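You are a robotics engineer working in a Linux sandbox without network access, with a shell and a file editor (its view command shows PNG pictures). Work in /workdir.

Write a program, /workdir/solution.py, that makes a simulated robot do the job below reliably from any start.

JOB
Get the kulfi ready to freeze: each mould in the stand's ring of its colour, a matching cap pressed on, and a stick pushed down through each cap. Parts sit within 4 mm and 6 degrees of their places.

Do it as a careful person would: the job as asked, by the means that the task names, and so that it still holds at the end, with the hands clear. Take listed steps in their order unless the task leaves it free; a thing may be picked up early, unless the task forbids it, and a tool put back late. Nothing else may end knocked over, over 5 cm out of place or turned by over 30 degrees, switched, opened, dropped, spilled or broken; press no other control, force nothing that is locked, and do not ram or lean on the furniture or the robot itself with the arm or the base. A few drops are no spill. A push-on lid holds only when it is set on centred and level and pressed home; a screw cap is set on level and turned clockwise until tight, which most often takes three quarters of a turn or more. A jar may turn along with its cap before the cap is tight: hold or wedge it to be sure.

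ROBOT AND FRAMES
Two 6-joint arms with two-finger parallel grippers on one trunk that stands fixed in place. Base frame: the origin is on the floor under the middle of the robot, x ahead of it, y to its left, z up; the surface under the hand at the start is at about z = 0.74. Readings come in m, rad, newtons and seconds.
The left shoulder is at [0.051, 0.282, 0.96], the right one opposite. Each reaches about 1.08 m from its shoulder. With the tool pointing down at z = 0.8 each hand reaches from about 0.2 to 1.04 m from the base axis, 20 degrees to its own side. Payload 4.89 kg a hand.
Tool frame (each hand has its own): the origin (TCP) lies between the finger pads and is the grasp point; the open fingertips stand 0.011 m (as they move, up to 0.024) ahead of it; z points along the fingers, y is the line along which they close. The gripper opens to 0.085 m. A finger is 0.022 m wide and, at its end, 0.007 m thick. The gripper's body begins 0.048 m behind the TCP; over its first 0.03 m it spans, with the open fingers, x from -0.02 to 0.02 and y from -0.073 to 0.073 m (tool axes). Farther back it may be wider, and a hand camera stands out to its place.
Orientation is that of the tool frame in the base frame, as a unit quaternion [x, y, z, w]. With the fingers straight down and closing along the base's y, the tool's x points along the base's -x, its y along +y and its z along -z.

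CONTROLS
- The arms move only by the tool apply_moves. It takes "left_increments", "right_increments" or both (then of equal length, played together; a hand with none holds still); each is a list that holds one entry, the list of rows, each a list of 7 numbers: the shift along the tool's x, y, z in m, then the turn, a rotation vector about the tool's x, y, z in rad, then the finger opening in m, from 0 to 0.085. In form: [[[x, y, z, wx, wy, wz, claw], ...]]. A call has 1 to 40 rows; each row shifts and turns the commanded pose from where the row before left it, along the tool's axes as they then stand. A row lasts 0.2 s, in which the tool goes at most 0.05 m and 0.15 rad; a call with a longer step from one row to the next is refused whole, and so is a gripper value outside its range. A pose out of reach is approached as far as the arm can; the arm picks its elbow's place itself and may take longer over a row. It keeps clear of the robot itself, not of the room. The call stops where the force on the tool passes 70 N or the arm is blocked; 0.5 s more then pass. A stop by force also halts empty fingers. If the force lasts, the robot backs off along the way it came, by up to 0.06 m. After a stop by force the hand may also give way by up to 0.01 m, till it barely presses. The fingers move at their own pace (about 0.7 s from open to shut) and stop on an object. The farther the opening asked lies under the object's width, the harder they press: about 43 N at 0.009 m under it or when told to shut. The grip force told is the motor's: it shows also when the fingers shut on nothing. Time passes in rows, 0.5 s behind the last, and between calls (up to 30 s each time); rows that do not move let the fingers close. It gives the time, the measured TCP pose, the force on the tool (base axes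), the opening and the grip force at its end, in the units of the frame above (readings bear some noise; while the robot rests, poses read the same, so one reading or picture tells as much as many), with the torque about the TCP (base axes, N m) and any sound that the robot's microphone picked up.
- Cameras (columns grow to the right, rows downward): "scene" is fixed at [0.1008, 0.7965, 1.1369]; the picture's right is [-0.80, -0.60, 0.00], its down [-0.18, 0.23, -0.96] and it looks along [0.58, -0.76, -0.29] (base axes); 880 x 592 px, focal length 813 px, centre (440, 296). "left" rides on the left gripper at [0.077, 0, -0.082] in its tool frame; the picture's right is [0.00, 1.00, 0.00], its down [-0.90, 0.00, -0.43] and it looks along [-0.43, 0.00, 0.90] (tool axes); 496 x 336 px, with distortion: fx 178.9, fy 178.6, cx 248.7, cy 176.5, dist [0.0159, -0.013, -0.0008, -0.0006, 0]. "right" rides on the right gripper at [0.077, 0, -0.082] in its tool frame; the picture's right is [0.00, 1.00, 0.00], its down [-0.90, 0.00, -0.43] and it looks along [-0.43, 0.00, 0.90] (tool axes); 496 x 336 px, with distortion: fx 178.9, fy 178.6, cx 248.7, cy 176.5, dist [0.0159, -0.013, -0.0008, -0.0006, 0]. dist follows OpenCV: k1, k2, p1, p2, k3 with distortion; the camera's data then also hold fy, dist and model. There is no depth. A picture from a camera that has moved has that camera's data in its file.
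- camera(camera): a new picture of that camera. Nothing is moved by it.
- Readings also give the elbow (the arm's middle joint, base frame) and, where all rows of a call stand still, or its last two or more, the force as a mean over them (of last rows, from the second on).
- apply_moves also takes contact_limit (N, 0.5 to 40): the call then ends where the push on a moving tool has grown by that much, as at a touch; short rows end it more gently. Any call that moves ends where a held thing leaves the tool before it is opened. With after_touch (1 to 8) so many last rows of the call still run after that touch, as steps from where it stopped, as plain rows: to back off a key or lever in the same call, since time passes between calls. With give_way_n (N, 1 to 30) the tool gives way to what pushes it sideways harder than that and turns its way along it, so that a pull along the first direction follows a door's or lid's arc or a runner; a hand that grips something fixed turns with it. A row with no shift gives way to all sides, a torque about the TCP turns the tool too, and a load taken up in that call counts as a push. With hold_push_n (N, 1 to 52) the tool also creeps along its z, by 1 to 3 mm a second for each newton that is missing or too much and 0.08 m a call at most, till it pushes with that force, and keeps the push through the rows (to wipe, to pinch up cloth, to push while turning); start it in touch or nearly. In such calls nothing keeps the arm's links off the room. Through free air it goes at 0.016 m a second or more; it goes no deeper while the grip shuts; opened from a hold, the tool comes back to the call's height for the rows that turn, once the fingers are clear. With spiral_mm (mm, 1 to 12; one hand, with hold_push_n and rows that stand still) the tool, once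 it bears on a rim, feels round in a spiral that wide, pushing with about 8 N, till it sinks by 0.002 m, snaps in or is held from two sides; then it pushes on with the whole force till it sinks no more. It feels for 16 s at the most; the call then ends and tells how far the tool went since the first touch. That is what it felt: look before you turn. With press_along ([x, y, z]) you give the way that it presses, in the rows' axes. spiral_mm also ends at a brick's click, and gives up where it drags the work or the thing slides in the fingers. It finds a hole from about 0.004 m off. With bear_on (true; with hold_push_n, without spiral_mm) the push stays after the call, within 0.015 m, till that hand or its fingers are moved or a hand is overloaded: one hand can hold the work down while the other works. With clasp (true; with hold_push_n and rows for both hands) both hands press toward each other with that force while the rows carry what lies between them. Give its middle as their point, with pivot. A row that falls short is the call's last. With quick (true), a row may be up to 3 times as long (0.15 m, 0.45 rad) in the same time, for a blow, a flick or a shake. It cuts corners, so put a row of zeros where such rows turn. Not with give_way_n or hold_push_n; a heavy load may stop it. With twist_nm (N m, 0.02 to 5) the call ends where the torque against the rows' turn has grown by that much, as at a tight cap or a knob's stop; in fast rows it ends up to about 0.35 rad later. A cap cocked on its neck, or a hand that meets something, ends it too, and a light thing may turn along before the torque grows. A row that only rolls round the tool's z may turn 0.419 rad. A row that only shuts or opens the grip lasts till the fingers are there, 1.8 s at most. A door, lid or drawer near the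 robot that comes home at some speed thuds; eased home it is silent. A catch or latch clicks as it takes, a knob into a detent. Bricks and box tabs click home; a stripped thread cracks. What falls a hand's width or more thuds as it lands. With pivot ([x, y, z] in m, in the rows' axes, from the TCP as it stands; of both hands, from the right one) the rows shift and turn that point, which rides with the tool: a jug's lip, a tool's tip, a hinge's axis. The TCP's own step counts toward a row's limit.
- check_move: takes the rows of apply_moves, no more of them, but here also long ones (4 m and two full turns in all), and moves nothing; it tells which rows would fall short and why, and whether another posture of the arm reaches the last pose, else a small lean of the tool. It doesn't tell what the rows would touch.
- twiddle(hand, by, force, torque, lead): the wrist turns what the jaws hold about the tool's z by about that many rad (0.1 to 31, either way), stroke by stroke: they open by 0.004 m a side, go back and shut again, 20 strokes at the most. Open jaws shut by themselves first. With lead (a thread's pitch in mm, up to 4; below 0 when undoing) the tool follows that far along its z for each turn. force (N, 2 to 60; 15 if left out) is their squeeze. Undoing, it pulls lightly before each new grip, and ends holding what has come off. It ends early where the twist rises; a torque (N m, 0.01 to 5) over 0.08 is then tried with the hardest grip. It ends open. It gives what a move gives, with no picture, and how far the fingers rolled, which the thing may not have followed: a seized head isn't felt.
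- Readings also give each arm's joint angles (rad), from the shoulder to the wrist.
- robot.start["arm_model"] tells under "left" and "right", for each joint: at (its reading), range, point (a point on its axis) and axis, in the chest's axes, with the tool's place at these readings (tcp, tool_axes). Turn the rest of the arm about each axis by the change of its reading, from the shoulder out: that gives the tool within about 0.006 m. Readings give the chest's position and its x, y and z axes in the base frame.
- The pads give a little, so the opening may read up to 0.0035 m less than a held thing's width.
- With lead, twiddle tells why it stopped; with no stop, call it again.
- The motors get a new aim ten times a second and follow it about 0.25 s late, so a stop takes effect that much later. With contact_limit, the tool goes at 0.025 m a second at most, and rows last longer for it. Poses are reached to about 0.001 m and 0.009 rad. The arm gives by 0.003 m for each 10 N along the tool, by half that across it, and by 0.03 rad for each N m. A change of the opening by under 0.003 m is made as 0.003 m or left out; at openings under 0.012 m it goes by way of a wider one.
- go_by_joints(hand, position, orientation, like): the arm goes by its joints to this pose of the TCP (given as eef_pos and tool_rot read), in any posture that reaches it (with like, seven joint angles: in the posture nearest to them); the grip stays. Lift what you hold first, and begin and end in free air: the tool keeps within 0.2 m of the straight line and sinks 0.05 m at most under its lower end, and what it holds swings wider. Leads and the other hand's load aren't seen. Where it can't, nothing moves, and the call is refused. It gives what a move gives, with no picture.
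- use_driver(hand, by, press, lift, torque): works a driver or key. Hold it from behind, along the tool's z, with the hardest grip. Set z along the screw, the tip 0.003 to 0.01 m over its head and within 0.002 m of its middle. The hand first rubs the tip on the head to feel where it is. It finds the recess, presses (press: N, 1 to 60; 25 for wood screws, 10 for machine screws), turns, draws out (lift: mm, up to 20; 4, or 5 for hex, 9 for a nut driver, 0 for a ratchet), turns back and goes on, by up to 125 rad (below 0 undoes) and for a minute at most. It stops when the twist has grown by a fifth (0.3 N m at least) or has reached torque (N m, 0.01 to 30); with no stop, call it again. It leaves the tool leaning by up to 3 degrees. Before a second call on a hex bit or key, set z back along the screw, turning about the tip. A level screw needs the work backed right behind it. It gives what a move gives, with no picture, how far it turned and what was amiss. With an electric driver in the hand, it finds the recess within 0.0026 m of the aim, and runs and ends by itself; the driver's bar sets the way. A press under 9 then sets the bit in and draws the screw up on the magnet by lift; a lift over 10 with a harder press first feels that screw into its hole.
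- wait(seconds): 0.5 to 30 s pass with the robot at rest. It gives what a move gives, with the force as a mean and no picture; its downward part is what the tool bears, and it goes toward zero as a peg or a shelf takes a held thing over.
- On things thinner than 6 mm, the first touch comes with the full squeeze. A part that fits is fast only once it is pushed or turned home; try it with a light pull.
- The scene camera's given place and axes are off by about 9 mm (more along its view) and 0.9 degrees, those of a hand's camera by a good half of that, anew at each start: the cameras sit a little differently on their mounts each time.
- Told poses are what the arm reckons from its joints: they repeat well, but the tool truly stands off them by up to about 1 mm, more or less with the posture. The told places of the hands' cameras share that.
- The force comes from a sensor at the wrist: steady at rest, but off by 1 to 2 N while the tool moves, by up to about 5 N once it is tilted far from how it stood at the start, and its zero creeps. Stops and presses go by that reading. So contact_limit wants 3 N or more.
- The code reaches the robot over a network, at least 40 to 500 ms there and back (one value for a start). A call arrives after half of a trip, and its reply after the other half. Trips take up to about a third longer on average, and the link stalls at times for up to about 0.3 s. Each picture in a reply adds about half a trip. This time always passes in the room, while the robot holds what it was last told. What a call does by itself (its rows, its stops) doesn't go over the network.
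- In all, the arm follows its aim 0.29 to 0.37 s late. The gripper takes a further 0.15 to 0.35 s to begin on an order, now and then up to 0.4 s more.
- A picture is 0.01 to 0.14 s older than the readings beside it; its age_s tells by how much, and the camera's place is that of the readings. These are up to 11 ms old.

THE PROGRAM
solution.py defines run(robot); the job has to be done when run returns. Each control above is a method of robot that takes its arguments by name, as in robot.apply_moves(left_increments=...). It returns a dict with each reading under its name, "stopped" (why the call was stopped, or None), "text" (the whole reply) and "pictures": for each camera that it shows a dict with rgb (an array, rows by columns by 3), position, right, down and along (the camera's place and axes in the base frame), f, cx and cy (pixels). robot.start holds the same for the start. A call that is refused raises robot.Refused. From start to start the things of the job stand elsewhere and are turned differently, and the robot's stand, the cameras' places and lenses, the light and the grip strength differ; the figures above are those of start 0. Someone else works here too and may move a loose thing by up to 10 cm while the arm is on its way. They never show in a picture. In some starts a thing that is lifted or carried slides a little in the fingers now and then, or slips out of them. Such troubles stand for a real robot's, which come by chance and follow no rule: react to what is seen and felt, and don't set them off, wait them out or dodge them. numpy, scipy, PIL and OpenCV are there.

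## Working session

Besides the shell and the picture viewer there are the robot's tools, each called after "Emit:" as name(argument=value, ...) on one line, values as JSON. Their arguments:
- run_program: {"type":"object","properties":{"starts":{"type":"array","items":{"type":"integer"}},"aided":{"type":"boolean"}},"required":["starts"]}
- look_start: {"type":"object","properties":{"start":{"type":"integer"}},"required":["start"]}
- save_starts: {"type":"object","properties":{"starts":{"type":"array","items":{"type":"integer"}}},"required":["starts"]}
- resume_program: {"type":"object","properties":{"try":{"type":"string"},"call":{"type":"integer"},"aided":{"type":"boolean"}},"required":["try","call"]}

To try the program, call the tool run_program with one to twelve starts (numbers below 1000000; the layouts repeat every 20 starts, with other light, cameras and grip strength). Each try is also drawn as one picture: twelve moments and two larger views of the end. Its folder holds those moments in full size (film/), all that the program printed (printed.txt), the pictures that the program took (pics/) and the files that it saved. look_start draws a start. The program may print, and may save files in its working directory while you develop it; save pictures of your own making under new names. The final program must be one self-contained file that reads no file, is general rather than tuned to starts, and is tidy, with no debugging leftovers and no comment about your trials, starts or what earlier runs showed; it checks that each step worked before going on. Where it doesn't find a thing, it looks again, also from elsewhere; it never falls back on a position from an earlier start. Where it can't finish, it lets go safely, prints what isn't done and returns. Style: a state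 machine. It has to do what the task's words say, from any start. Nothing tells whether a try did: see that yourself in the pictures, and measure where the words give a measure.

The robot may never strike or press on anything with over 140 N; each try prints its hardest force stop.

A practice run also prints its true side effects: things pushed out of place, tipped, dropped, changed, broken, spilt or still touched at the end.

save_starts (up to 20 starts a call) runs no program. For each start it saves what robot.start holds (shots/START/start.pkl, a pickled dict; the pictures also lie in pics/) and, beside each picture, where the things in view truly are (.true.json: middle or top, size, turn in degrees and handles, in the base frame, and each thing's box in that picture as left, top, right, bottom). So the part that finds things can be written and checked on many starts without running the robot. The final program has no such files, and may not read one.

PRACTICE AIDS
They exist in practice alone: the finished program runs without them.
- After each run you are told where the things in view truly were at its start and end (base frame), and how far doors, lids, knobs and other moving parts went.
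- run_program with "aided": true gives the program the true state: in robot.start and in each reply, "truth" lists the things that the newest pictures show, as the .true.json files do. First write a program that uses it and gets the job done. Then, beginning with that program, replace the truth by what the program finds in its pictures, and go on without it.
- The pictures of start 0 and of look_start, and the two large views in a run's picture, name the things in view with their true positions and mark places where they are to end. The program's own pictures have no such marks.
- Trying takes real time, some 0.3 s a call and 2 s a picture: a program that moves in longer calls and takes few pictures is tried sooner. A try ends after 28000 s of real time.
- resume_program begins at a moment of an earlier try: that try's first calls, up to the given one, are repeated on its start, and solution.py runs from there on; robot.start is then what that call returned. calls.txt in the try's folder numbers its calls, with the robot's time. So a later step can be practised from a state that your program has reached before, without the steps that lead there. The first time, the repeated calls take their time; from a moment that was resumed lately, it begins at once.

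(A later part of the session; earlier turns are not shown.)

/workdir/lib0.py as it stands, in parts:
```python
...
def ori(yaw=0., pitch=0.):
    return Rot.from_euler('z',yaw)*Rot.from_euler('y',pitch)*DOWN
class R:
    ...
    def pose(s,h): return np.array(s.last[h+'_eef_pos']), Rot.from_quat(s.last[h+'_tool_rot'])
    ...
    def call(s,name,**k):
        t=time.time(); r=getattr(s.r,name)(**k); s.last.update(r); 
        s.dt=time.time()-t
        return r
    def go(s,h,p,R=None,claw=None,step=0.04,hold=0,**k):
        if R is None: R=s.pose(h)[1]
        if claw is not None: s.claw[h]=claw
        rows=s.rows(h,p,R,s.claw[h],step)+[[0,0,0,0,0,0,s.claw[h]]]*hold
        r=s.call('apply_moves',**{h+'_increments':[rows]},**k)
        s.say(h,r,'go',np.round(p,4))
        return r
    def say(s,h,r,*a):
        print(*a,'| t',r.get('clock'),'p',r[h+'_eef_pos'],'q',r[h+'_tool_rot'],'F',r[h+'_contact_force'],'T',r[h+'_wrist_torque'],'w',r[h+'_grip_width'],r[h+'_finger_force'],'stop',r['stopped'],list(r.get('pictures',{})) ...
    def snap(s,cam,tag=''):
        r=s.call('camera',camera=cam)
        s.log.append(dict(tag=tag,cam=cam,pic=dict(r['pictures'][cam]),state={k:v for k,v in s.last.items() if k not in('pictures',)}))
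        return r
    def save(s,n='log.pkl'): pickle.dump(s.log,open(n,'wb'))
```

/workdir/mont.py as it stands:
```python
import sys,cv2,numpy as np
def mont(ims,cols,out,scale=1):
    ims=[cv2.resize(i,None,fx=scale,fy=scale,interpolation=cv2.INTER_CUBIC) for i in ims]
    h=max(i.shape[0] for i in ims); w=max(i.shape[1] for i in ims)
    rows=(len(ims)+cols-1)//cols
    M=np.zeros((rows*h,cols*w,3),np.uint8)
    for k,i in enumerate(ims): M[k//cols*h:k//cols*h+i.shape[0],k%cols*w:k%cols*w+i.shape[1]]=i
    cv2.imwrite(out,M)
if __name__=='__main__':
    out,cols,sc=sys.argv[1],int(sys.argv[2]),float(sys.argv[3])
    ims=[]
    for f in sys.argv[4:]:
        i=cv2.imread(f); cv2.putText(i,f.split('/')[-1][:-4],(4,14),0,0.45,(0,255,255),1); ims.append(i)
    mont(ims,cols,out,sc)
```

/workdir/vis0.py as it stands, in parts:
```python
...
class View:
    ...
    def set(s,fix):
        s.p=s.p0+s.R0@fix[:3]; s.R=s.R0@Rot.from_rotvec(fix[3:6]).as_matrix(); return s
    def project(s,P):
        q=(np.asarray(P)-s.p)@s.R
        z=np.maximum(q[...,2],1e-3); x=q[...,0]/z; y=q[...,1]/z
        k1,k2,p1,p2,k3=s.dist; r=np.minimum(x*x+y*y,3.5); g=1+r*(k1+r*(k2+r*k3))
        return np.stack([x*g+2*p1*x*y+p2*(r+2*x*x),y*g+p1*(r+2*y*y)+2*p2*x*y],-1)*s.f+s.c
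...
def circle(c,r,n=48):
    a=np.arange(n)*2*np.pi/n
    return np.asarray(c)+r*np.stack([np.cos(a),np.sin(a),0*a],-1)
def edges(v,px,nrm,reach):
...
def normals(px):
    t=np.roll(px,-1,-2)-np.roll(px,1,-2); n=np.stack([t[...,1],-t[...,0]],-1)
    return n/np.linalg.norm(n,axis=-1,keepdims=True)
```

View /tmp/m.png

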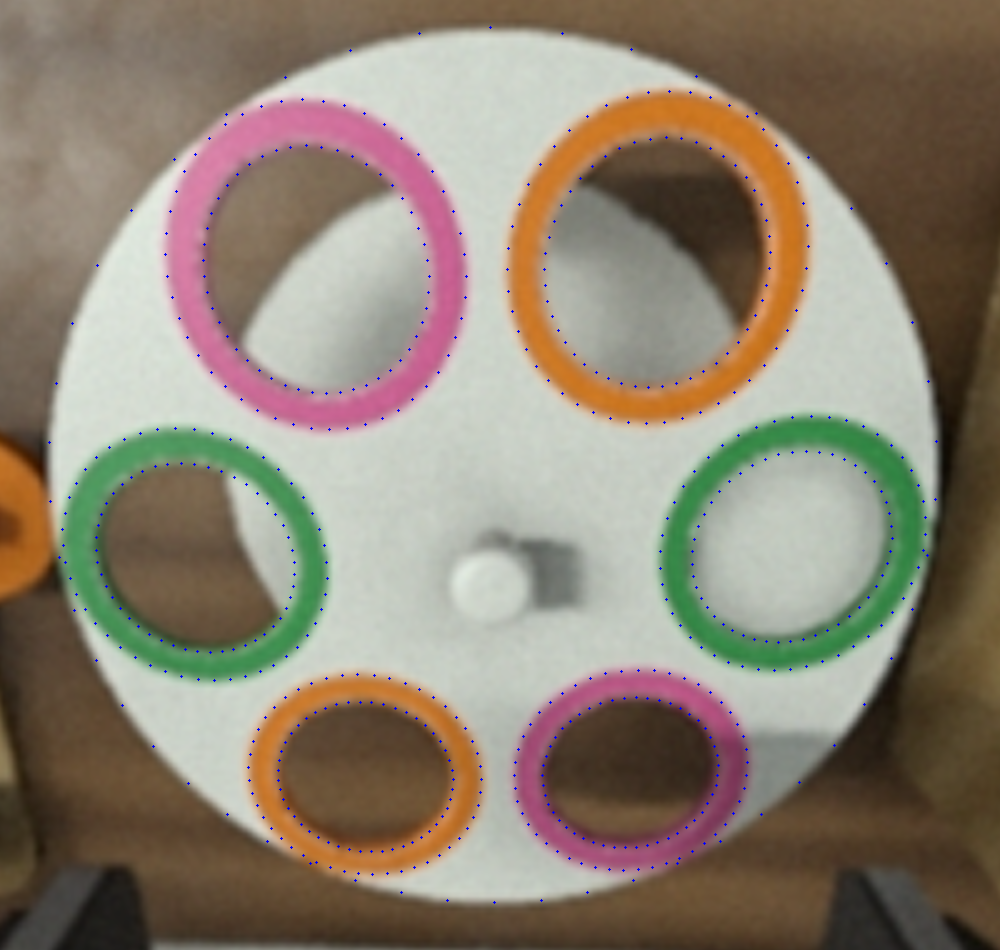

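```bash
cd /workdir && cat lib0.py > solution.py; cat >> solution.py <<'E'
def tr(b,name): return [t for t in b.last['truth'] if name in t['name']]
def show(b,name,near=None):
    for t in tr(b,name):
        if near is None or np.linalg.norm(np.array(t['centre'][:2])-near[:2])<0.03: print('   T',t['name'],t['centre'],t['yaw'],t['tilt'],t['foot_top_z'])
def run(robot):
    b=R(robot)
    for h,s in(('left',1),('right',-1)):
        c=np.array(tr(b,'stand')[0]['centre'])
        for d,z,yaw,pit in [((0,0),.95,0,0),((0,0),.95,1.2,0),((0,0),.95,-1.2,0),((.04,0),.90,0,0),((.04,.04),.93,0,0),((-.01,0),.93,0,-.35),((.08,0),.93,0,.3)]:
            c=np.array(tr(b,'stand')[0]['centre'])
            b.go(h,[c[0]+d[0],c[1]+d[1],z],ori(yaw,pit),hold=2); b.snap(h,'cal')
        b.go(h,[0.55,0.42*s,1.0],ori(0))
    b.save()
    st=tr(b,'stand')[0]; c=np.array(st['centre']); a=np.radians(st['yaw']+120+180)
    ring=c[:2]+0.062*np.array([np.cos(a),np.sin(a)]); print('ring',ring)
    m=np.array([t['centre'] for t in tr(b,'pink kulfi mould')]); m=m[m[:,0].argmin()]
    h='left'
    b.go(h,[m[0],m[1],0.89],ori(0),claw=0.058,hold=2); b.snap(h,'pre')
    b.go(h,[m[0],m[1],0.848],step=0.01,contact_limit=6); b.snap(h,'at')
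    for w in (0.047,0.043,0.040):
        b.go(h,[m[0],m[1],0.848],claw=w,hold=2)
    b.snap(h,'held'); show(b,'mould',m)
    b.go(h,[m[0],m[1],0.96],step=0.02,hold=3); b.snap(h,'lifted'); show(b,'mould',m)
    b.go(h,[ring[0],ring[1],0.96],ori(a-np.pi-np.pi/2),step=0.02,hold=2); b.snap(h,'over'); b.snap('scene'); show(b,'mould',ring)
    b.go(h,[ring[0],ring[1],0.88],step=0.02); b.snap(h,'half'); show(b,'mould',ring)
    b.go(h,[ring[0],ring[1],0.82],step=0.005,contact_limit=5); b.snap(h,'down'); show(b,'mould',ring); show(b,'stand')
    p=b.pose(h)[0]
    b.go(h,p,claw=0.058,hold=2)
    b.go(h,p+[0,0,0.05],hold=2); b.snap(h,'placed'); show(b,'mould',ring); show(b,'stand');b.snap('scene')
    b.go(h,[0.55,0.42,1.0],ori(0))
    b.save()
E
```

```text
(no output)
```

Emit:
run_program(starts=[10], aided=true)

```text
start 10: the program ran to its end; ended at 74 s after 52 calls; force stops 0; side effects: none; picture: runs/004_start10/film.png
truly, at the start (base frame, m): round kulfi stand middle [0.547, 0.118, 0.79], turned -102.0 degrees; green kulfi mould middle [0.542, 0.46, 0.795], turned -90.0 degrees; kulfi stick middle [0.69, -0.05, 0.81], turned -90.0 degrees; orange kulfi mould middle [0.627, 0.385, 0.795], turned -90.0 degrees; kulfi stick middle [0.69, -0.086, 0.81], turned -90.0 degrees; pink kulfi mould middle [0.542, 0.31, 0.795], turned -90.0 degrees; kulfi stick middle [0.69, -0.122, 0.81], turned -90.0 degrees; green kulfi mould middle [0.542, 0.385, 0.795], turned -90.0 degrees; kulfi stick middle [0.69, -0.158, 0.81], turned -90.0 degrees; orange kulfi mould middle [0.627, 0.31, 0.795], turned -90.0 degrees; kulfi stick middle [0.69, -0.194, 0.81], turned -90.0 degrees; pink kulfi mould middle [0.627, 0.46, 0.795], turned -90.0 degrees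; kulfi stick middle [0.69, -0.23, 0.81], turned -90.0 degrees; green kulfi cap middle [0.501, -0.218, 0.758], turned 177.0 degrees; orange kulfi cap middle [0.489, -0.045, 0.758], turned 159.0 degrees; pink kulfi cap middle [0.498, -0.14, 0.758], turned -69.0 degrees
truly, at the end (base frame, m): round kulfi stand middle [0.547, 0.118, 0.79], turned -102.0 degrees; green kulfi mould middle [0.543, 0.46, 0.795], turned -90.0 degrees; kulfi stick middle [0.69, -0.05, 0.81], turned -90.0 degrees; orange kulfi mould middle [0.628, 0.385, 0.795], turned -90.0 degrees; kulfi stick middle [0.69, -0.086, 0.81], turned -90.0 degrees; pink kulfi mould middle [0.489, 0.098, 0.795], turned -162.0 degrees; kulfi stick middle [0.69, -0.122, 0.81], turned -90.0 degrees; green kulfi mould middle [0.543, 0.385, 0.795], turned -90.0 degrees; kulfi stick middle [0.69, -0.158, 0.81], turned -90.0 degrees; orange kulfi mould middle [0.628, 0.31, 0.795], turned -90.0 degrees; kulfi stick middle [0.69, -0.194, 0.81], turned -90.0 degrees; pink kulfi mould middle [0.628, 0.46, 0.795], turned -90.0 degrees; kulfi stick middle [0.69, -0.23, 0.81], turned -90.0 degrees; green kulfi cap middle [0.501, -0.218, 0.758], turned 177.0 degrees; orange kulfi cap middle [0.489, -0.045, 0.758], turned 159.0 degrees; pink kulfi cap middle [0.498, -0.14, 0.758], turned -69.0 degrees
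top None [] dt 1.6
go [0.542 0.31  0.848] | t 50.5 p [0.542, 0.3101, 0.8476] q [-0.001, 1.0, -0.001, 0.0] F [-0.2, -0.5, 1.2] T [0.08, -0.03, 0.02] w 0.0583 0.1 stop None [] dt 1.9
go [0.542 0.31  0.848] | t 52.5 p [0.542, 0.3101, 0.8477] q [-0.001, 1.0, -0.001, 0.0] F [-0.3, -0.9, 1.3] T [0.13, -0.05, 0.02] w 0.0473 0.1 stop None [] dt 1.3
go [0.542 0.31  0.848] | t 54.2 p [0.5417, 0.31, 0.8488] q [-0.001, 1.0, -0.001, 0.0] F [-0.6, -0.9, 0.5] T [0.13, -0.07, 0.01] w 0.0436 0.8 stop None [] dt 2.8
go [0.542 0.31  0.848] | t 56.0 p [0.5425, 0.3095, 0.8484] q [-0.001, 1.0, -0.001, 0.0] F [-0.8, -0.7, 2.4] T [0.13, -0.14, 0.0] w 0.0436 18.3 stop None [] dt 3.4
   T pink kulfi mould [0.543, 0.31, 0.795] -90.0 0 [0.746, 0.844]
go [0.542 0.31  0.96 ] | t 58.8 p [0.5414, 0.3099, 0.9596] q [-0.001, 1.0, -0.001, 0.0] F [0.0, -0.7, -2.0] T [0.11, -0.01, 0.01] w 0.0436 18.5 stop None [] dt 4.2
   T pink kulfi mould [0.542, 0.31, 0.906] -90.0 0 [0.857, 0.955]
go [0.488  0.0988 0.96  ] | t 62.4 p [0.4877, 0.0995, 0.9594] q [0.589, 0.808, -0.001, 0.0] F [0.8, -0.2, -1.4] T [0.04, 0.12, 0.01] w 0.0436 18.7 stop None [] dt 4.6
   T pink kulfi mould [0.488, 0.099, 0.906] -162.0 0 [0.857, 0.955]
go [0.488  0.0988 0.88  ] | t 64.3 p [0.4886, 0.0987, 0.8803] q [0.589, 0.808, 0.0, 0.0] F [-0.5, -0.4, -0.8] T [0.06, -0.06, 0.02] w 0.0436 18.4 stop None [] dt 2.1
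   T pink kulfi mould [0.489, 0.098, 0.827] -162.0 0 [0.778, 0.876]
go [0.488  0.0988 0.82  ] | t 66.9 p [0.4889, 0.0985, 0.8484] q [0.589, 0.808, 0.0, 0.0] F [0.0, -0.2, 1.1] T [0.01, -0.04, 0.02] w 0.0436 18.6 stop stopped in row 9 (left hand): the force on the tool changed by as much as was asked; the commanded pose now lies on the row's line, as far along as the tool got [] dt 3.6
   T pink kulfi mould [0.489, 0.098, 0.795] -162.0 0 [0.746, 0.844]
   T round kulfi stand [0.547, 0.118, 0.79] -102.0 0 [0.74, 0.84]
go [0.4889 0.0985 0.8484] | t 68.9 p [0.4888, 0.0985, 0.8484] q [0.589, 0.808, 0.0, 0.0] F [-0.4, 0.0, 0.6] T [0.01, -0.05, 0.02] w 0.0587 0.1 stop None [] dt 1.7
go [0.4889 0.0985 0.8984] | t 70.4 p [0.4883, 0.0986, 0.8988] q [0.589, 0.808, 0.0, 0.0] F [0.1, -0.7, -0.4] T [0.11, 0.02, 0.02] w 0.0587 0.1 stop None [] dt 1.3
   T pink kulfi mould [0.489, 0.098, 0.795] -162.0 0 [0.746, 0.844]
   T round kulfi stand [0.547, 0.118, 0.79] -102.0 0 [0.74, 0.84]
go [0.55 0.42 1.  ] | t 73.4 p [0.5492, 0.4207, 0.999] q [0.0, 1.0, -0.001, 0.002] F [0.1, -1.3, 1.0] T [0.2, 0.0, 0.01] w 0.0587 0.1 stop None [] dt 1.9
```

```bash
cd /workdir && head -22 runs/004_start10/printed.txt | cut -c1-150; python3 mont.py /tmp/m.png 4 0.95 $(ls runs/004_start10/pics/*left.png | grep -v /000_) $(ls runs/004_start10/pics/*right.png | grep -v /000_ | head -5)
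cat > g2.py <<'E'
import pickle,sys
from vis0 import *
np.set_printoptions(precision=4,suppress=True,linewidth=200)
L=pickle.load(open(sys.argv[1],'rb'))
def model(g,pose):
    x,y,z,yaw=pose; Rr,ro,rp,ri=g
    C=[circle([x+Rr*np.cos(yaw+k*np.pi/3),y+Rr*np.sin(yaw+k*np.pi/3),z],ro) for k in range(6)]
    return np.array(C+[circle([x,y,z],rp)])
for h in('left','right'):
    E=[e for e in L if e['cam']==h and e['tag']=='cal']; V=[View(e['pic']) for e in E]
    st=[t for t in E[-1]['state']['truth'] if 'stand' in t['name']][0]
    pose=[*st['centre'][:2],0.82,np.radians(st['yaw']+120)]
    # rough from blobs
    def cen(fix,v):
        v.set(fix); a=pose[3]+np.arange(6)*np.pi/3
        return v.project(np.stack([pose[0]+.062*np.cos(a),pose[1]+.062*np.sin(a),0*a+.82],-1))
    obs=[]
    for v in V:
        hsv=cv2.cvtColor(v.rgb.astype(np.uint8),cv2.COLOR_RGB2HSV)
        g=((hsv[...,0]>45)&(hsv[...,0]<90)&(hsv[...,1]>70))|((hsv[...,0]>145)&(hsv[...,0]<175)&(hsv[...,1]>70))
        best=None
        px=v.project(model([.062,.024,.09,0],pose)[[0,1,3,4]].reshape(-1,3)); gs=cv2.GaussianBlur(g.astype(np.float32),(0,0),1.5)
        for dx in range(-30,31,1):
            for dy in range(-30,31,1):
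                q=np.round(px+[dx,dy]).astype(int); s=gs[q[:,1].clip(0,335),q[:,0].clip(0,495)].mean()
                if best is None or s>best[0]: best=(s,dx,dy)
        obs.append(cen(np.zeros(6),v)+best[1:])
    f=least_squares(lambda f:np.concatenate([(cen(f,v)-o).ravel() for v,o in zip(V,obs)]),np.zeros(6),x_scale=.001).x
    print('rough',f)
    p=np.r_[f,pose,0.062,0.027,0.09]
    def mod(p):
        M=model([p[10],p[11],p[12],0],p[6:10]); return np.array([v.set(p[:6]).project(M) for v in V])
    for reach in (4,3,2,2,2):
        px=mod(p); n=normals(px).reshape(len(V),-1,2); px=px.reshape(len(V),-1,2)
        o=[edges(v,a,b,reach) for v,a,b in zip(V,px,n)]; e=np.array([x[0] for x in o]); ok=np.array([x[1] for x in o])
        r=least_squares(lambda q:((mod(q).reshape(len(V),-1,2)-e)*n).sum(-1)[ok],p,loss='cauchy',f_scale=0.3,x_scale=0.001); p=r.x
    print(h,p,ok.mean(),np.median(abs(r.fun)),'true',pose)
    for i,v in enumerate(V):
        r=least_squares(lambda q:((v.set(p[:6]).project(model([p[10],p[11],p[12],0],q)).reshape(-1,2)-e[i])*n[i]).sum(-1)[ok[i]],p[6:10],loss='cauchy',f_scale=0.3,x_scale=0.001)
        print('   ',(r.x-p[6:10])*1000,np.median(abs(r.fun)))
E
python3 g2.py runs/004_start10/log.pkl
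```

```text
go [0.547 0.118 0.95 ] | t 1.7 p [0.5465, 0.1183, 0.9497] q [0.0, 1.0, 0.0, 0.0] F [0.6, -0.7, 0.6] T [0.09, 0.08, 0.02] w 0.0851 0.0 stop None [] dt 
go [0.547 0.118 0.95 ] | t 4.9 p [0.5475, 0.1173, 0.95] q [-0.564, 0.826, 0.001, -0.001] F [-0.4, -0.5, 0.6] T [0.07, -0.04, 0.01] w 0.0851 0.0 stop N
go [0.547 0.118 0.95 ] | t 9.8 p [0.5472, 0.1171, 0.9498] q [0.564, 0.826, -0.001, 0.0] F [-1.0, -0.6, 0.9] T [0.09, -0.14, 0.01] w 0.0851 0.0 stop No
go [0.587 0.118 0.9  ] | t 12.9 p [0.5874, 0.118, 0.9004] q [0.0, 1.0, 0.0, 0.002] F [0.1, -1.1, -0.3] T [0.16, 0.02, 0.02] w 0.0851 0.1 stop None [] 
go [0.587 0.158 0.93 ] | t 14.6 p [0.5869, 0.1583, 0.9306] q [0.0, 1.0, 0.001, 0.0] F [-0.5, -0.2, -0.6] T [0.04, -0.07, 0.02] w 0.0851 0.1 stop None 
go [0.537 0.118 0.93 ] | t 16.6 p [0.5368, 0.1178, 0.9302] q [-0.001, 0.985, -0.001, 0.174] F [-0.2, -1.9, 0.6] T [0.26, 0.01, 0.11] w 0.0851 0.1 stop
go [0.627 0.118 0.93 ] | t 18.9 p [0.627, 0.1184, 0.9297] q [0.0, 0.989, 0.001, -0.15] F [-0.7, -0.2, 0.0] T [0.02, -0.09, -0.02] w 0.0851 0.1 stop No
go [0.55 0.42 1.  ] | t 21.4 p [0.5498, 0.4203, 1.0002] q [-0.001, 1.0, -0.001, 0.0] F [-1.0, -0.9, 0.2] T [0.14, -0.15, 0.01] w 0.0851 0.0 stop None 
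go [0.547 0.118 0.95 ] | t 24.8 p [0.5464, 0.1179, 0.9504] q [0.0, 1.0, 0.0, 0.0] F [-0.3, -0.1, 0.2] T [0.02, -0.06, 0.0] w 0.0851 0.1 stop None [] d
go [0.547 0.118 0.95 ] | t 27.9 p [0.5471, 0.1183, 0.9503] q [-0.566, 0.825, 0.001, 0.0] F [0.0, -0.1, 0.3] T [0.02, 0.0, 0.0] w 0.0851 0.1 stop None 
go [0.547 0.118 0.95 ] | t 32.9 p [0.5472, 0.1182, 0.9502] q [0.566, 0.825, 0.0, 0.0] F [-0.2, -0.2, 0.2] T [0.04, -0.02, -0.01] w 0.0851 0.2 stop Non
go [0.587 0.118 0.9  ] | t 36.0 p [0.5871, 0.1179, 0.9001] q [-0.001, 1.0, -0.002, -0.001] F [0.1, -0.2, 0.3] T [0.02, 0.0, -0.01] w 0.0851 0.0 stop N
go [0.587 0.158 0.93 ] | t 37.7 p [0.5872, 0.1582, 0.9295] q [0.0, 1.0, 0.001, 0.001] F [0.2, 0.2, 0.3] T [-0.02, 0.01, -0.01] w 0.0851 0.0 stop None 
go [0.537 0.118 0.93 ] | t 39.6 p [0.5371, 0.1174, 0.9306] q [-0.001, 0.985, 0.0, 0.173] F [0.7, 0.6, -0.5] T [-0.06, 0.03, -0.07] w 0.0851 0.1 stop N
go [0.627 0.118 0.93 ] | t 42.0 p [0.6276, 0.1179, 0.9299] q [0.001, 0.989, -0.002, -0.148] F [-0.2, -0.2, 1.2] T [0.02, -0.06, 0.01] w 0.0851 0.1 sto
go [ 0.55 -0.42  1.  ] | t 45.9 p [0.5482, -0.4196, 0.9978] q [0.002, 1.0, 0.003, 0.003] F [0.7, 0.5, 0.5] T [-0.08, 0.12, -0.01] w 0.0851 0.1 stop No
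ring [0.4880345  0.09884095]
go [0.542 0.31  0.89 ] | t 47.9 p [0.5427, 0.3097, 0.8904] q [-0.001, 1.0, -0.001, 0.0] F [-0.2, -1.3, 0.0] T [0.19, -0.03, 0.02] w 0.0583 0.0 stop No
go [0.542 0.31  0.848] | t 50.5 p [0.542, 0.3101, 0.8476] q [-0.001, 1.0, -0.001, 0.0] F [-0.2, -0.5, 1.2] T [0.08, -0.03, 0.02] w 0.0583 0.1 stop Non
go [0.542 0.31  0.848] | t 52.5 p [0.542, 0.3101, 0.8477] q [-0.001, 1.0, -0.001, 0.0] F [-0.3, -0.9, 1.3] T [0.13, -0.05, 0.02] w 0.0473 0.1 stop Non
go [0.542 0.31  0.848] | t 54.2 p [0.5417, 0.31, 0.8488] q [-0.001, 1.0, -0.001, 0.0] F [-0.6, -0.9, 0.5] T [0.13, -0.07, 0.01] w 0.0436 0.8 stop None
go [0.542 0.31  0.848] | t 56.0 p [0.5425, 0.3095, 0.8484] q [-0.001, 1.0, -0.001, 0.0] F [-0.8, -0.7, 2.4] T [0.13, -0.14, 0.0] w 0.0436 18.3 stop No
rough [ 0.002   0.0049 -0.0011 -0.008   0.0084  0.0001]
left [ 0.0022  0.0015  0.0113 -0.0112  0.0058  0.0079  0.547   0.118   0.8174  0.3175  0.0621  0.0274  0.0903] 0.9370748299319728 0.11364176297848884 true [0.547, 0.118, 0.82, np.float64(0.3141592653589793)]
    [-0.0555 -0.153   0.1386 -0.3778] 0.084173864431731
    [-0.0286  0.1219 -0.0423  0.2959] 0.094164034825137
    [0.065  0.046  0.0171 0.0322] 0.0831606648930676
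    [0.0635 0.1585 0.0688 0.0277] 0.08535795335628175
    [ 0.0465 -0.0182 -0.1435 -0.3495] 0.08481304393722414
    [ 0.0091 -0.1888 -0.2011  0.146 ] 0.08759331958776154
    [-0.0651 -0.039   0.0786  0.367 ] 0.08828566454904699
rough [ 0.0022  0.005  -0.0004  0.0242  0.0028 -0.0016]
right [ 0.0012  0.     -0.0179  0.0024  0.0006 -0.0022  0.5472  0.1178  0.8184  0.3218  0.0621  0.0274  0.0902] 0.9502551020408163 0.10912643996853212 true [0.547, 0.118, 0.82, np.float64(0.3141592653589793)]
    [-0.0493  0.1108 -0.0159 -0.1605] 0.09364432076730625
    [-0.0032 -0.0669 -0.0537  0.1885] 0.10656180633507409
    [-0.0639 -0.0147 -0.0417 -0.4911] 0.09592408405745335
    [-0.0099  0.0397  0.033   0.2227] 0.08599677069436515
    [-0.0021 -0.1042 -0.1616 -0.0179] 0.08864110392885749
    [-0.0322 -0.0888  0.2003 -0.6425] 0.10281123707712728
    [ 0.0661  0.094  -0.1272  0.3805] 0.10179515214379703
```

View /tmp/m.png

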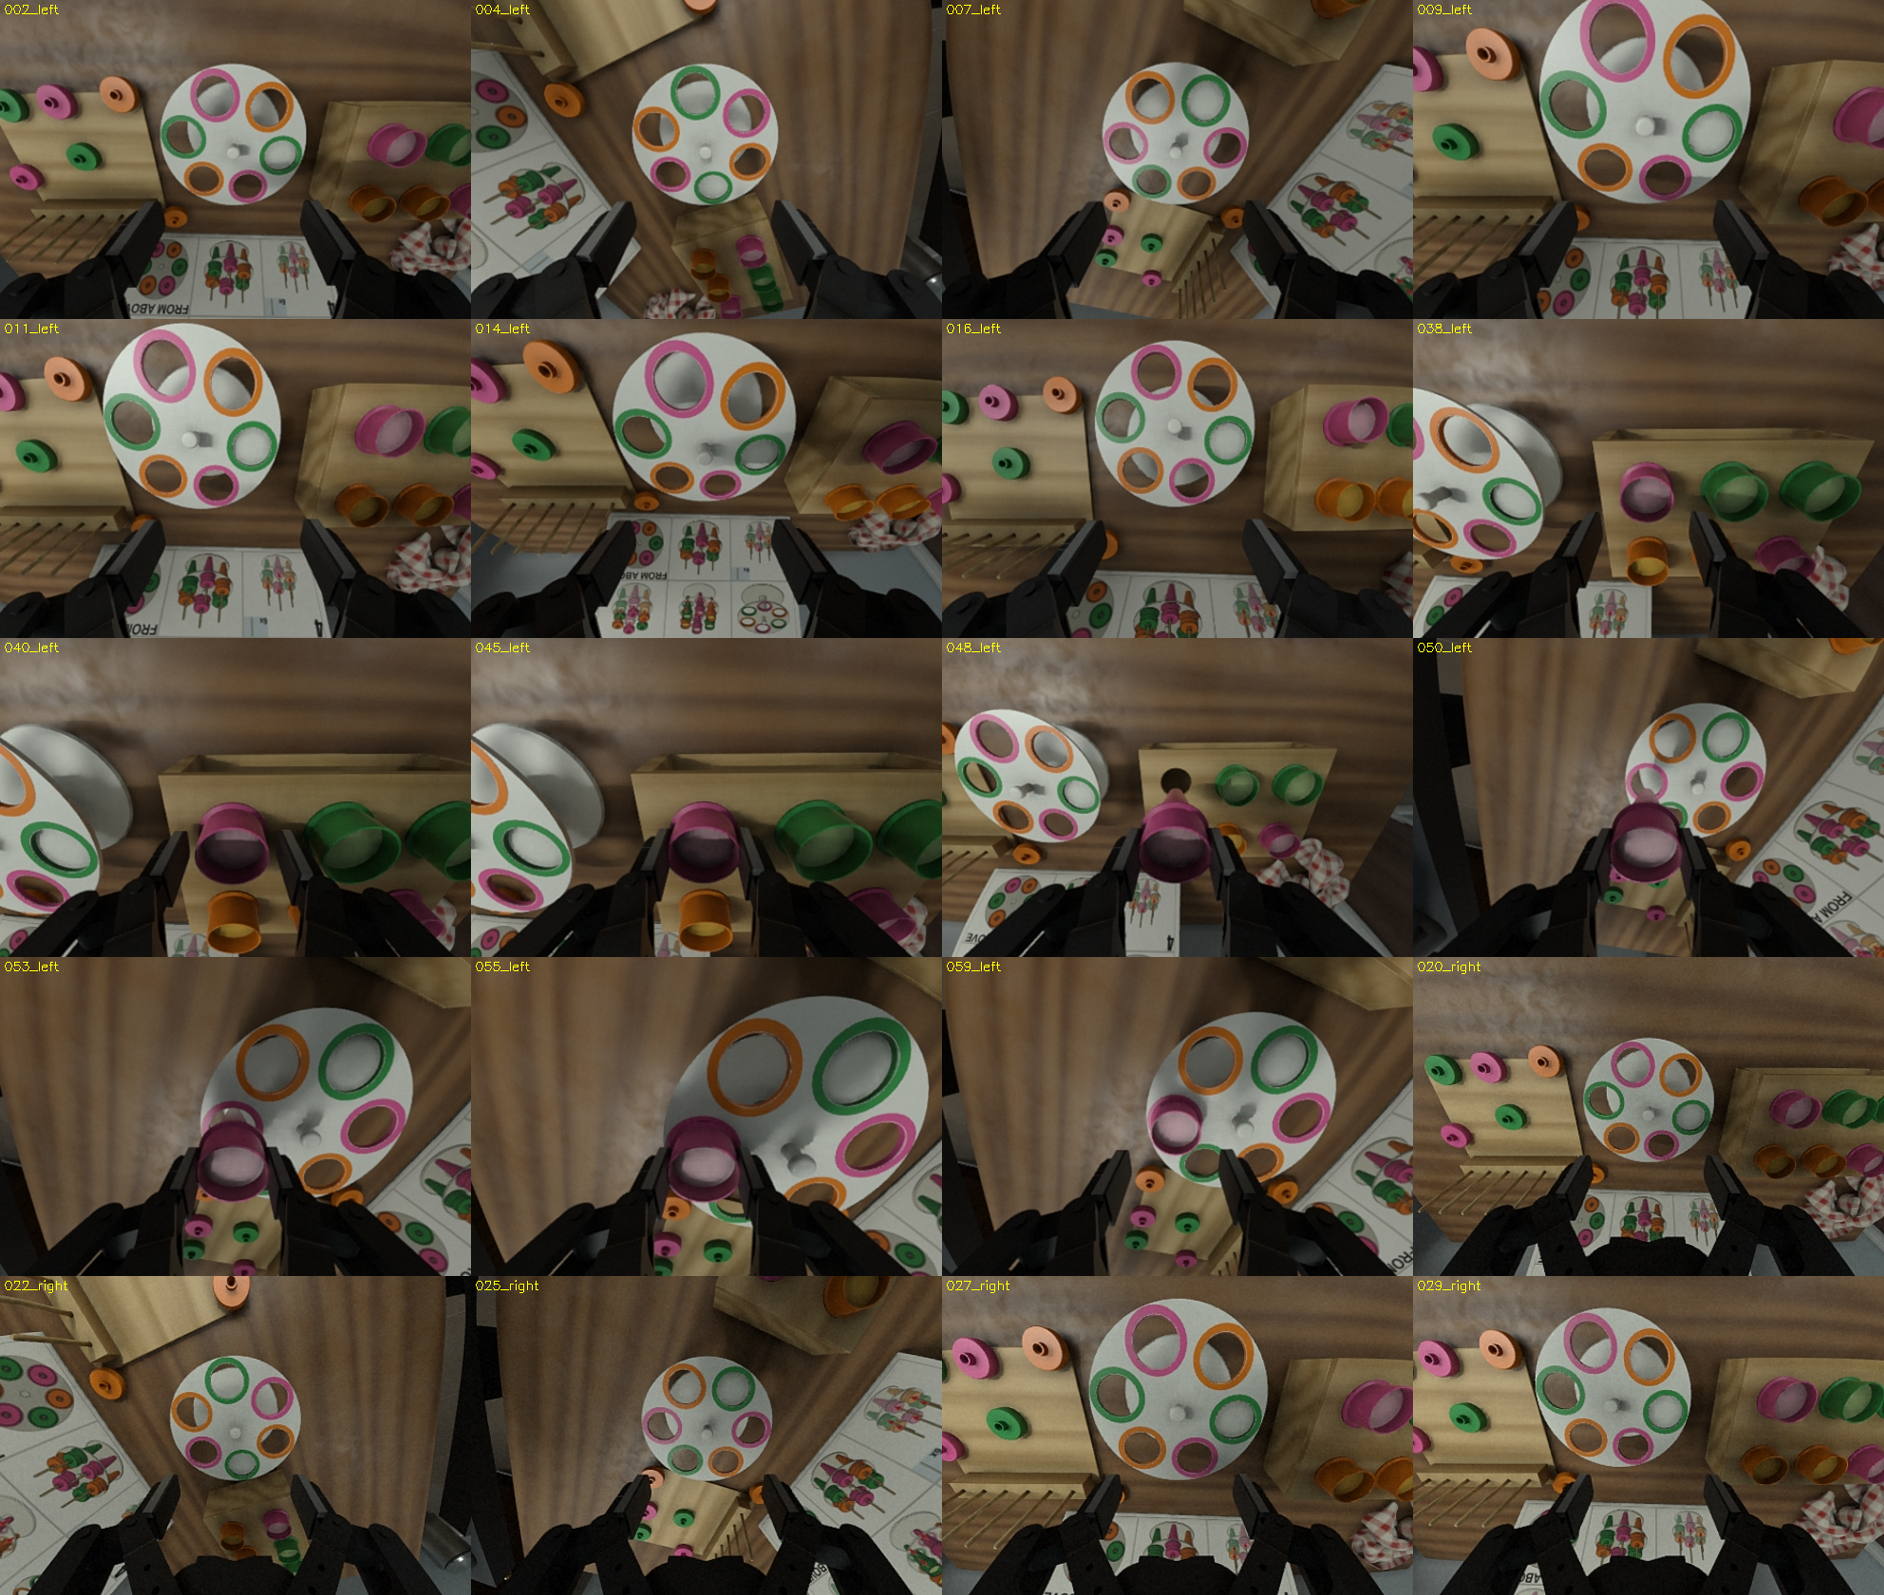

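```bash
cd /workdir && cat lib0.py > solution.py; cat >> solution.py <<'E'
def tr(b,name): return [t for t in b.last['truth'] if name in t['name']]
def show(b,name,near=None):
    for t in tr(b,name):
        if near is None or np.linalg.norm(np.array(t['centre'][:2])-near[:2])<0.03: print('   T',t['name'],t['centre'],t['yaw'],t['tilt'],t['foot_top_z'])
def run(robot):
    b=R(robot); h='right'
    ring=np.array([0.5471,0.1179])+0.062*np.array([np.cos(0.32+np.pi),np.sin(0.32+np.pi)])
    m=np.array([0.498,-0.14])
    b.go(h,[m[0],m[1],0.83],ori(0),claw=0.028,hold=2); b.snap(h,'pre')
    b.go(h,[m[0],m[1],0.775],step=0.004,contact_limit=4); b.snap(h,'at')
    p=b.pose(h)[0]+[0,0,0.001]
    b.go(h,p,hold=1)
    b.go(h,p,claw=0.004,hold=2); b.snap(h,'held')
    b.go(h,[m[0],m[1],0.90],step=0.02,hold=3); b.snap(h,'lifted'); show(b,'cap',m)
    b.go(h,[ring[0],ring[1],0.90],step=0.02,hold=2); b.snap(h,'over'); show(b,'cap',ring)
    b.go(h,[ring[0],ring[1],0.886],step=0.01,hold=2); b.snap(h,'over'); b.snap('scene'); show(b,'cap',ring)
    r=b.go(h,[ring[0],ring[1],0.85],step=0.002,contact_limit=4); b.snap(h,'down'); show(b,'cap',ring); show(b,'mould',ring)
    for i in range(14):
        r=b.call('apply_moves',right_increments=[[[0,0,0.001,0,0,0,0.004]]+[[0,0,0,0,0,0,0.004]]*2]); b.say(h,r,'push',[l for l in r['text'].split('\n') if 'sound' in l or 'heard' in l]); print('      keys',[k for k in r if k not in robot.start])
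        if i%2: b.snap(h,'press'); show(b,'cap',ring); show(b,'stand')
        if r['right_contact_force'][2]>40: break
    p=b.pose(h)[0]
    b.go(h,p,claw=0.028,hold=2)
    b.go(h,p+[0,0,0.05],hold=2); b.snap(h,'placed'); show(b,'cap',ring); show(b,'mould',ring); show(b,'stand');b.snap('scene')
    b.save()
E
```

```text
(no output)
```

Emit:
resume_program(try="runs/004_start10", call=52, aided=true)

```text
start 10: the program ran to its end; ended at 119 s after 41 calls; force stops 0; side effects: none; picture: runs/005_start10/film.png
truly, at the start (base frame, m): round kulfi stand middle [0.547, 0.118, 0.79], turned -102.0 degrees; green kulfi mould middle [0.542, 0.46, 0.795], turned -90.0 degrees; kulfi stick middle [0.69, -0.05, 0.81], turned -90.0 degrees; orange kulfi mould middle [0.627, 0.385, 0.795], turned -90.0 degrees; kulfi stick middle [0.69, -0.086, 0.81], turned -90.0 degrees; pink kulfi mould middle [0.542, 0.31, 0.795], turned -90.0 degrees; kulfi stick middle [0.69, -0.122, 0.81], turned -90.0 degrees; green kulfi mould middle [0.542, 0.385, 0.795], turned -90.0 degrees; kulfi stick middle [0.69, -0.158, 0.81], turned -90.0 degrees; orange kulfi mould middle [0.627, 0.31, 0.795], turned -90.0 degrees; kulfi stick middle [0.69, -0.194, 0.81], turned -90.0 degrees; pink kulfi mould middle [0.627, 0.46, 0.795], turned -90.0 degrees; kulfi stick middle [0.69, -0.23, 0.81], turned -90.0 degrees; green kulfi cap middle [0.501, -0.218, 0.758], turned 177.0 degrees; orange kulfi cap middle [0.489, -0.045, 0.758], turned 159.0 degrees; pink kulfi cap middle [0.498, -0.14, 0.758], turned -69.0 degrees
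truly, at the end (base frame, m): round kulfi stand middle [0.547, 0.118, 0.79], turned -102.0 degrees; green kulfi mould middle [0.543, 0.46, 0.795], turned -90.0 degrees; kulfi stick middle [0.69, -0.05, 0.81], turned -90.0 degrees; orange kulfi mould middle [0.628, 0.385, 0.795], turned -90.0 degrees; kulfi stick middle [0.69, -0.086, 0.81], turned -90.0 degrees; pink kulfi mould middle [0.489, 0.098, 0.795], turned -162.0 degrees; kulfi stick middle [0.69, -0.122, 0.81], turned -90.0 degrees; green kulfi mould middle [0.543, 0.385, 0.795], turned -90.0 degrees; kulfi stick middle [0.69, -0.158, 0.81], turned -90.0 degrees; orange kulfi mould middle [0.628, 0.31, 0.795], turned -90.0 degrees; kulfi stick middle [0.69, -0.194, 0.81], turned -90.0 degrees; pink kulfi mould middle [0.628, 0.46, 0.795], turned -90.0 degrees; kulfi stick middle [0.69, -0.23, 0.81], turned -90.0 degrees; green kulfi cap middle [0.501, -0.218, 0.758], turned 177.0 degrees; orange kulfi cap middle [0.489, -0.045, 0.758], turned 159.0 degrees; pink kulfi cap middle [0.489, 0.098, 0.844], turned -68.0 degrees
 -102.0 0 [0.74, 0.84]
push [] | t 107.6 p [0.4886, 0.0984, 0.8724] q [-0.003, 1.0, 0.001, 0.003] F [-1.0, -1.1, 20.0] T [-0.01, 0.07, 0.0] w 0.0141 39.7 stop None [] dt 2.7
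      keys ['left_mean force', 'right_mean force', "right joints allow a turn about the tool's z of"]
push [] | t 109.0 p [0.4886, 0.0984, 0.8724] q [-0.003, 1.0, 0.002, 0.003] F [-1.4, -1.1, 21.9] T [-0.07, 0.08, -0.01] w 0.0141 38.6 stop None [] dt 2.6
      keys ['left_mean force', 'right_mean force', "right joints allow a turn about the tool's z of"]
   T pink kulfi cap [0.49, 0.098, 0.845] -68.0 0 [0.835, 0.855]
   T round kulfi stand [0.547, 0.118, 0.79] -102.0 0 [0.74, 0.84]
push ['heard: snap'] | t 110.5 p [0.4883, 0.0984, 0.8712] q [-0.002, 1.0, 0.001, 0.003] F [-2.2, -2.1, 22.0] T [-0.07, 0.11, -0.03] w 0.0141 39.4 stop None [] dt 3.0
      keys ['left_mean force', 'right_mean force', "right joints allow a turn about the tool's z of", 'heard']
push [] | t 111.9 p [0.4883, 0.0984, 0.8712] q [-0.002, 1.0, 0.001, 0.003] F [-1.8, -1.8, 24.0] T [-0.06, 0.11, -0.03] w 0.0141 38.6 stop None [] dt 2.9
      keys ['left_mean force', 'right_mean force', "right joints allow a turn about the tool's z of"]
   T pink kulfi cap [0.489, 0.098, 0.844] -68.0 0 [0.834, 0.854]
   T round kulfi stand [0.547, 0.118, 0.79] -102.0 0 [0.74, 0.84]
push [] | t 113.4 p [0.4884, 0.0984, 0.8712] q [-0.002, 1.0, 0.001, 0.003] F [-1.8, -1.7, 24.1] T [-0.07, 0.11, -0.04] w 0.0141 39.2 stop None [] dt 2.6
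      keys ['left_mean force', 'right_mean force', "right joints allow a turn about the tool's z of"]
push [] | t 114.8 p [0.4884, 0.0984, 0.8711] q [-0.002, 1.0, 0.001, 0.003] F [-2.4, -2.3, 26.4] T [-0.05, 0.11, -0.04] w 0.0141 38.8 stop None [] dt 2.8
      keys ['left_mean force', 'right_mean force', "right joints allow a turn about the tool's z of"]
   T pink kulfi cap [0.489, 0.098, 0.844] -68.0 0 [0.834, 0.854]
   T round kulfi stand [0.547, 0.118, 0.79] -102.0 0 [0.74, 0.84]
go [0.4884 0.0984 0.8711] | t 117.1 p [0.4884, 0.0983, 0.8712] q [-0.002, 1.0, 0.001, 0.003] F [0.6, 0.0, 0.6] T [-0.01, 0.1, -0.01] w 0.0279 0.1 stop None [] dt 3.2
go [0.4884 0.0984 0.9211] | t 118.7 p [0.4879, 0.0977, 0.9083] q [-0.002, 1.0, -0.003, 0.001] F [-0.1, -0.1, 0.4] T [0.02, -0.01, -0.02] w 0.0279 0.1 stop None [] dt 1.1
   T pink kulfi cap [0.489, 0.098, 0.844] -68.0 0 [0.834, 0.854]
   T pink kulfi mould [0.489, 0.098, 0.795] -162.0 0 [0.746, 0.844]
   T round kulfi stand [0.547, 0.118, 0.79] -102.0 0 [0.74, 0.84]
```

```bash
cd /workdir && d=$(ls -d runs/* | tail -1); echo $d; cut -c1-260 $d/printed.txt;  python3 mont.py /tmp/m.png 4 0.95 $(ls $d/pics/*right.png | grep -v /000_ | tail -16)
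```

```text
runs/005_start10
go [ 0.498 -0.14   0.83 ] | t 76.4 p [0.4973, -0.1398, 0.8297] q [-0.003, 1.0, -0.001, 0.001] F [-0.2, 0.0, 0.8] T [0.0, -0.03, -0.01] w 0.0284 0.0 stop None [] dt 2.5
go [ 0.498 -0.14   0.775] | t 80.0 p [0.4978, -0.14, 0.7844] q [-0.003, 1.0, 0.0, 0.0] F [0.3, 0.2, 1.5] T [0.02, 0.03, -0.01] w 0.0284 0.1 stop stopped in row 14 (right hand): the force on the tool changed by as much as was asked; the commanded pose now lies 
go [ 0.4978 -0.14    0.7854] | t 81.4 p [0.4975, -0.1401, 0.7855] q [-0.003, 1.0, -0.001, 0.0] F [0.2, -0.3, 0.2] T [0.04, 0.04, -0.02] w 0.0284 0.1 stop None [] dt 1.9
go [ 0.4978 -0.14    0.7854] | t 83.3 p [0.4975, -0.1401, 0.7855] q [-0.003, 1.0, -0.001, 0.001] F [0.2, -0.4, 0.2] T [0.07, 0.04, -0.01] w 0.0141 39.3 stop None [] dt 3.2
go [ 0.498 -0.14   0.9  ] | t 86.0 p [0.4983, -0.14, 0.8996] q [-0.002, 1.0, -0.001, 0.0] F [0.2, -0.6, 0.0] T [0.07, 0.03, -0.02] w 0.0141 38.9 stop None [] dt 3.9
   T pink kulfi cap [0.499, -0.14, 0.872] -69.0 0 [0.862, 0.882]
go [0.4882 0.0984 0.9   ] | t 89.8 p [0.4883, 0.0991, 0.9005] q [-0.003, 1.0, 0.0, 0.0] F [0.2, -0.1, 0.1] T [0.01, 0.02, -0.02] w 0.0141 38.8 stop None [] dt 5.5
   T pink kulfi cap [0.489, 0.099, 0.873] -69.0 0 [0.863, 0.883]
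go [0.4882 0.0984 0.886 ] | t 91.5 p [0.4892, 0.0981, 0.8862] q [-0.003, 1.0, 0.0, 0.0] F [-0.1, 0.2, 0.8] T [-0.02, -0.02, 0.0] w 0.0141 39.4 stop None [] dt 2.4
   T pink kulfi cap [0.49, 0.098, 0.859] -69.0 0 [0.849, 0.869]
go [0.4882 0.0984 0.85  ] | t 94.5 p [0.4883, 0.0979, 0.8727] q [-0.003, 1.0, 0.0, 0.0] F [0.3, 0.0, 1.0] T [0.01, 0.05, -0.01] w 0.0141 39.2 stop stopped in row 9 (right hand): the force on the tool changed by as much as was asked; the commanded pose now lies
   T pink kulfi cap [0.489, 0.098, 0.845] -69.0 0 [0.835, 0.855]
   T pink kulfi mould [0.489, 0.098, 0.795] -162.0 0 [0.746, 0.844]
push [] | t 96.0 p [0.4884, 0.0979, 0.8727] q [-0.002, 1.0, 0.0, 0.001] F [0.1, 0.1, 3.4] T [0.0, 0.01, 0.0] w 0.0141 39.4 stop None [] dt 2.9
      keys ['left_mean force', 'right_mean force', "right joints allow a turn about the tool's z of"]
push [] | t 97.4 p [0.4885, 0.098, 0.8726] q [-0.002, 1.0, 0.0, 0.001] F [0.1, 0.1, 5.6] T [-0.04, 0.05, -0.01] w 0.0141 39.6 stop None [] dt 2.8
      keys ['left_mean force', 'right_mean force', "right joints allow a turn about the tool's z of"]
   T pink kulfi cap [0.489, 0.098, 0.845] -69.0 0 [0.835, 0.855]
   T round kulfi stand [0.547, 0.118, 0.79] -102.0 0 [0.74, 0.84]
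push [] | t 99.0 p [0.4883, 0.0978, 0.8726] q [-0.003, 1.0, 0.0, 0.001] F [0.6, 0.6, 7.6] T [-0.01, 0.04, -0.01] w 0.0141 39.2 stop None [] dt 2.5
      keys ['left_mean force', 'right_mean force', "right joints allow a turn about the tool's z of"]
push [] | t 100.3 p [0.4882, 0.0984, 0.8726] q [-0.002, 1.0, 0.0, 0.002] F [0.2, -0.9, 9.6] T [-0.03, 0.02, -0.01] w 0.0141 38.9 stop None [] dt 2.7
      keys ['left_mean force', 'right_mean force', "right joints allow a turn about the tool's z of"]
   T pink kulfi cap [0.489, 0.098, 0.845] -69.0 0 [0.835, 0.855]
   T round kulfi stand [0.547, 0.118, 0.79] -102.0 0 [0.74, 0.84]
push [] | t 101.8 p [0.488, 0.0983, 0.8725] q [-0.003, 1.0, 0.001, 0.002] F [0.2, 0.4, 11.5] T [-0.03, 0.03, 0.0] w 0.0141 39.8 stop None [] dt 3.3
      keys ['left_mean force', 'right_mean force', "right joints allow a turn about the tool's z of"]
push [] | t 103.2 p [0.4883, 0.0984, 0.8725] q [-0.003, 1.0, 0.001, 0.002] F [0.2, 0.2, 13.6] T [0.0, 0.04, -0.01] w 0.0141 38.7 stop None [] dt 2.9
      keys ['left_mean force', 'right_mean force', "right joints allow a turn about the tool's z of"]
   T pink kulfi cap [0.489, 0.098, 0.845] -68.0 0 [0.835, 0.855]
   T round kulfi stand [0.547, 0.118, 0.79] -102.0 0 [0.74, 0.84]
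push [] | t 104.7 p [0.4884, 0.0984, 0.8725] q [-0.003, 1.0, 0.001, 0.002] F [-0.1, -0.1, 15.8] T [-0.01, 0.05, 0.0] w 0.0141 39.0 stop None [] dt 2.6
      keys ['left_mean force', 'right_mean force', "right joints allow a turn about the tool's z of"]
push [] | t 106.0 p [0.4885, 0.0984, 0.8725] q [-0.003, 1.0, 0.001, 0.003] F [-0.5, -0.4, 17.8] T [-0.03, 0.05, 0.0] w 0.0141 39.1 stop None [] dt 2.2
      keys ['left_mean force', 'right_mean force', "right joints allow a turn about the tool's z of"]
   T pink kulfi cap [0.489, 0.098, 0.845] -68.0 0 [0.835, 0.855]
   T round kulfi stand [0.547, 0.118, 0.79] -102.0 0 [0.74, 0.84]
push [] | t 107.6 p [0.4886, 0.0984, 0.8724] q [-0.003, 1.0, 0.001, 0.003] F [-1.0, -1.1, 20.0] T [-0.01, 0.07, 0.0] w 0.0141 39.7 stop None [] dt 2.7
      keys ['left_mean force', 'right_mean force', "right joints allow a turn about the tool's z of"]
push [] | t 109.0 p [0.4886, 0.0984, 0.8724] q [-0.003, 1.0, 0.002, 0.003] F [-1.4, -1.1, 21.9] T [-0.07, 0.08, -0.01] w 0.0141 38.6 stop None [] dt 2.6
      keys ['left_mean force', 'right_mean force', "right joints allow a turn about the tool's z of"]
   T pink kulfi cap [0.49, 0.098, 0.845] -68.0 0 [0.835, 0.855]
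   T round kulfi stand [0.547, 0.118, 0.79] -102.0 0 [0.74, 0.84]
push ['heard: snap'] | t 110.5 p [0.4883, 0.0984, 0.8712] q [-0.002, 1.0, 0.001, 0.003] F [-2.2, -2.1, 22.0] T [-0.07, 0.11, -0.03] w 0.0141 39.4 stop None [] dt 3.0
      keys ['left_mean force', 'right_mean force', "right joints allow a turn about the tool's z of", 'heard']
push [] | t 111.9 p [0.4883, 0.0984, 0.8712] q [-0.002, 1.0, 0.001, 0.003] F [-1.8, -1.8, 24.0] T [-0.06, 0.11, -0.03] w 0.0141 38.6 stop None [] dt 2.9
      keys ['left_mean force', 'right_mean force', "right joints allow a turn about the tool's z of"]
   T pink kulfi cap [0.489, 0.098, 0.844] -68.0 0 [0.834, 0.854]
   T round kulfi stand [0.547, 0.118, 0.79] -102.0 0 [0.74, 0.84]
push [] | t 113.4 p [0.4884, 0.0984, 0.8712] q [-0.002, 1.0, 0.001, 0.003] F [-1.8, -1.7, 24.1] T [-0.07, 0.11, -0.04] w 0.0141 39.2 stop None [] dt 2.6
      keys ['left_mean force', 'right_mean force', "right joints allow a turn about the tool's z of"]
push [] | t 114.8 p [0.4884, 0.0984, 0.8711] q [-0.002, 1.0, 0.001, 0.003] F [-2.4, -2.3, 26.4] T [-0.05, 0.11, -0.04] w 0.0141 38.8 stop None [] dt 2.8
      keys ['left_mean force', 'right_mean force', "right joints allow a turn about the tool's z of"]
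   T pink kulfi cap [0.489, 0.098, 0.844] -68.0 0 [0.834, 0.854]
   T round kulfi stand [0.547, 0.118, 0.79] -102.0 0 [0.74, 0.84]
go [0.4884 0.0984 0.8711] | t 117.1 p [0.4884, 0.0983, 0.8712] q [-0.002, 1.0, 0.001, 0.003] F [0.6, 0.0, 0.6] T [-0.01, 0.1, -0.01] w 0.0279 0.1 stop None [] dt 3.2
go [0.4884 0.0984 0.9211] | t 118.7 p [0.4879, 0.0977, 0.9083] q [-0.002, 1.0, -0.003, 0.001] F [-0.1, -0.1, 0.4] T [0.02, -0.01, -0.02] w 0.0279 0.1 stop None [] dt 1.1
   T pink kulfi cap [0.489, 0.098, 0.844] -68.0 0 [0.834, 0.854]
   T pink kulfi mould [0.489, 0.098, 0.795] -162.0 0 [0.746, 0.844]
   T round kulfi stand [0.547, 0.118, 0.79] -102.0 0 [0.74, 0.84]
```

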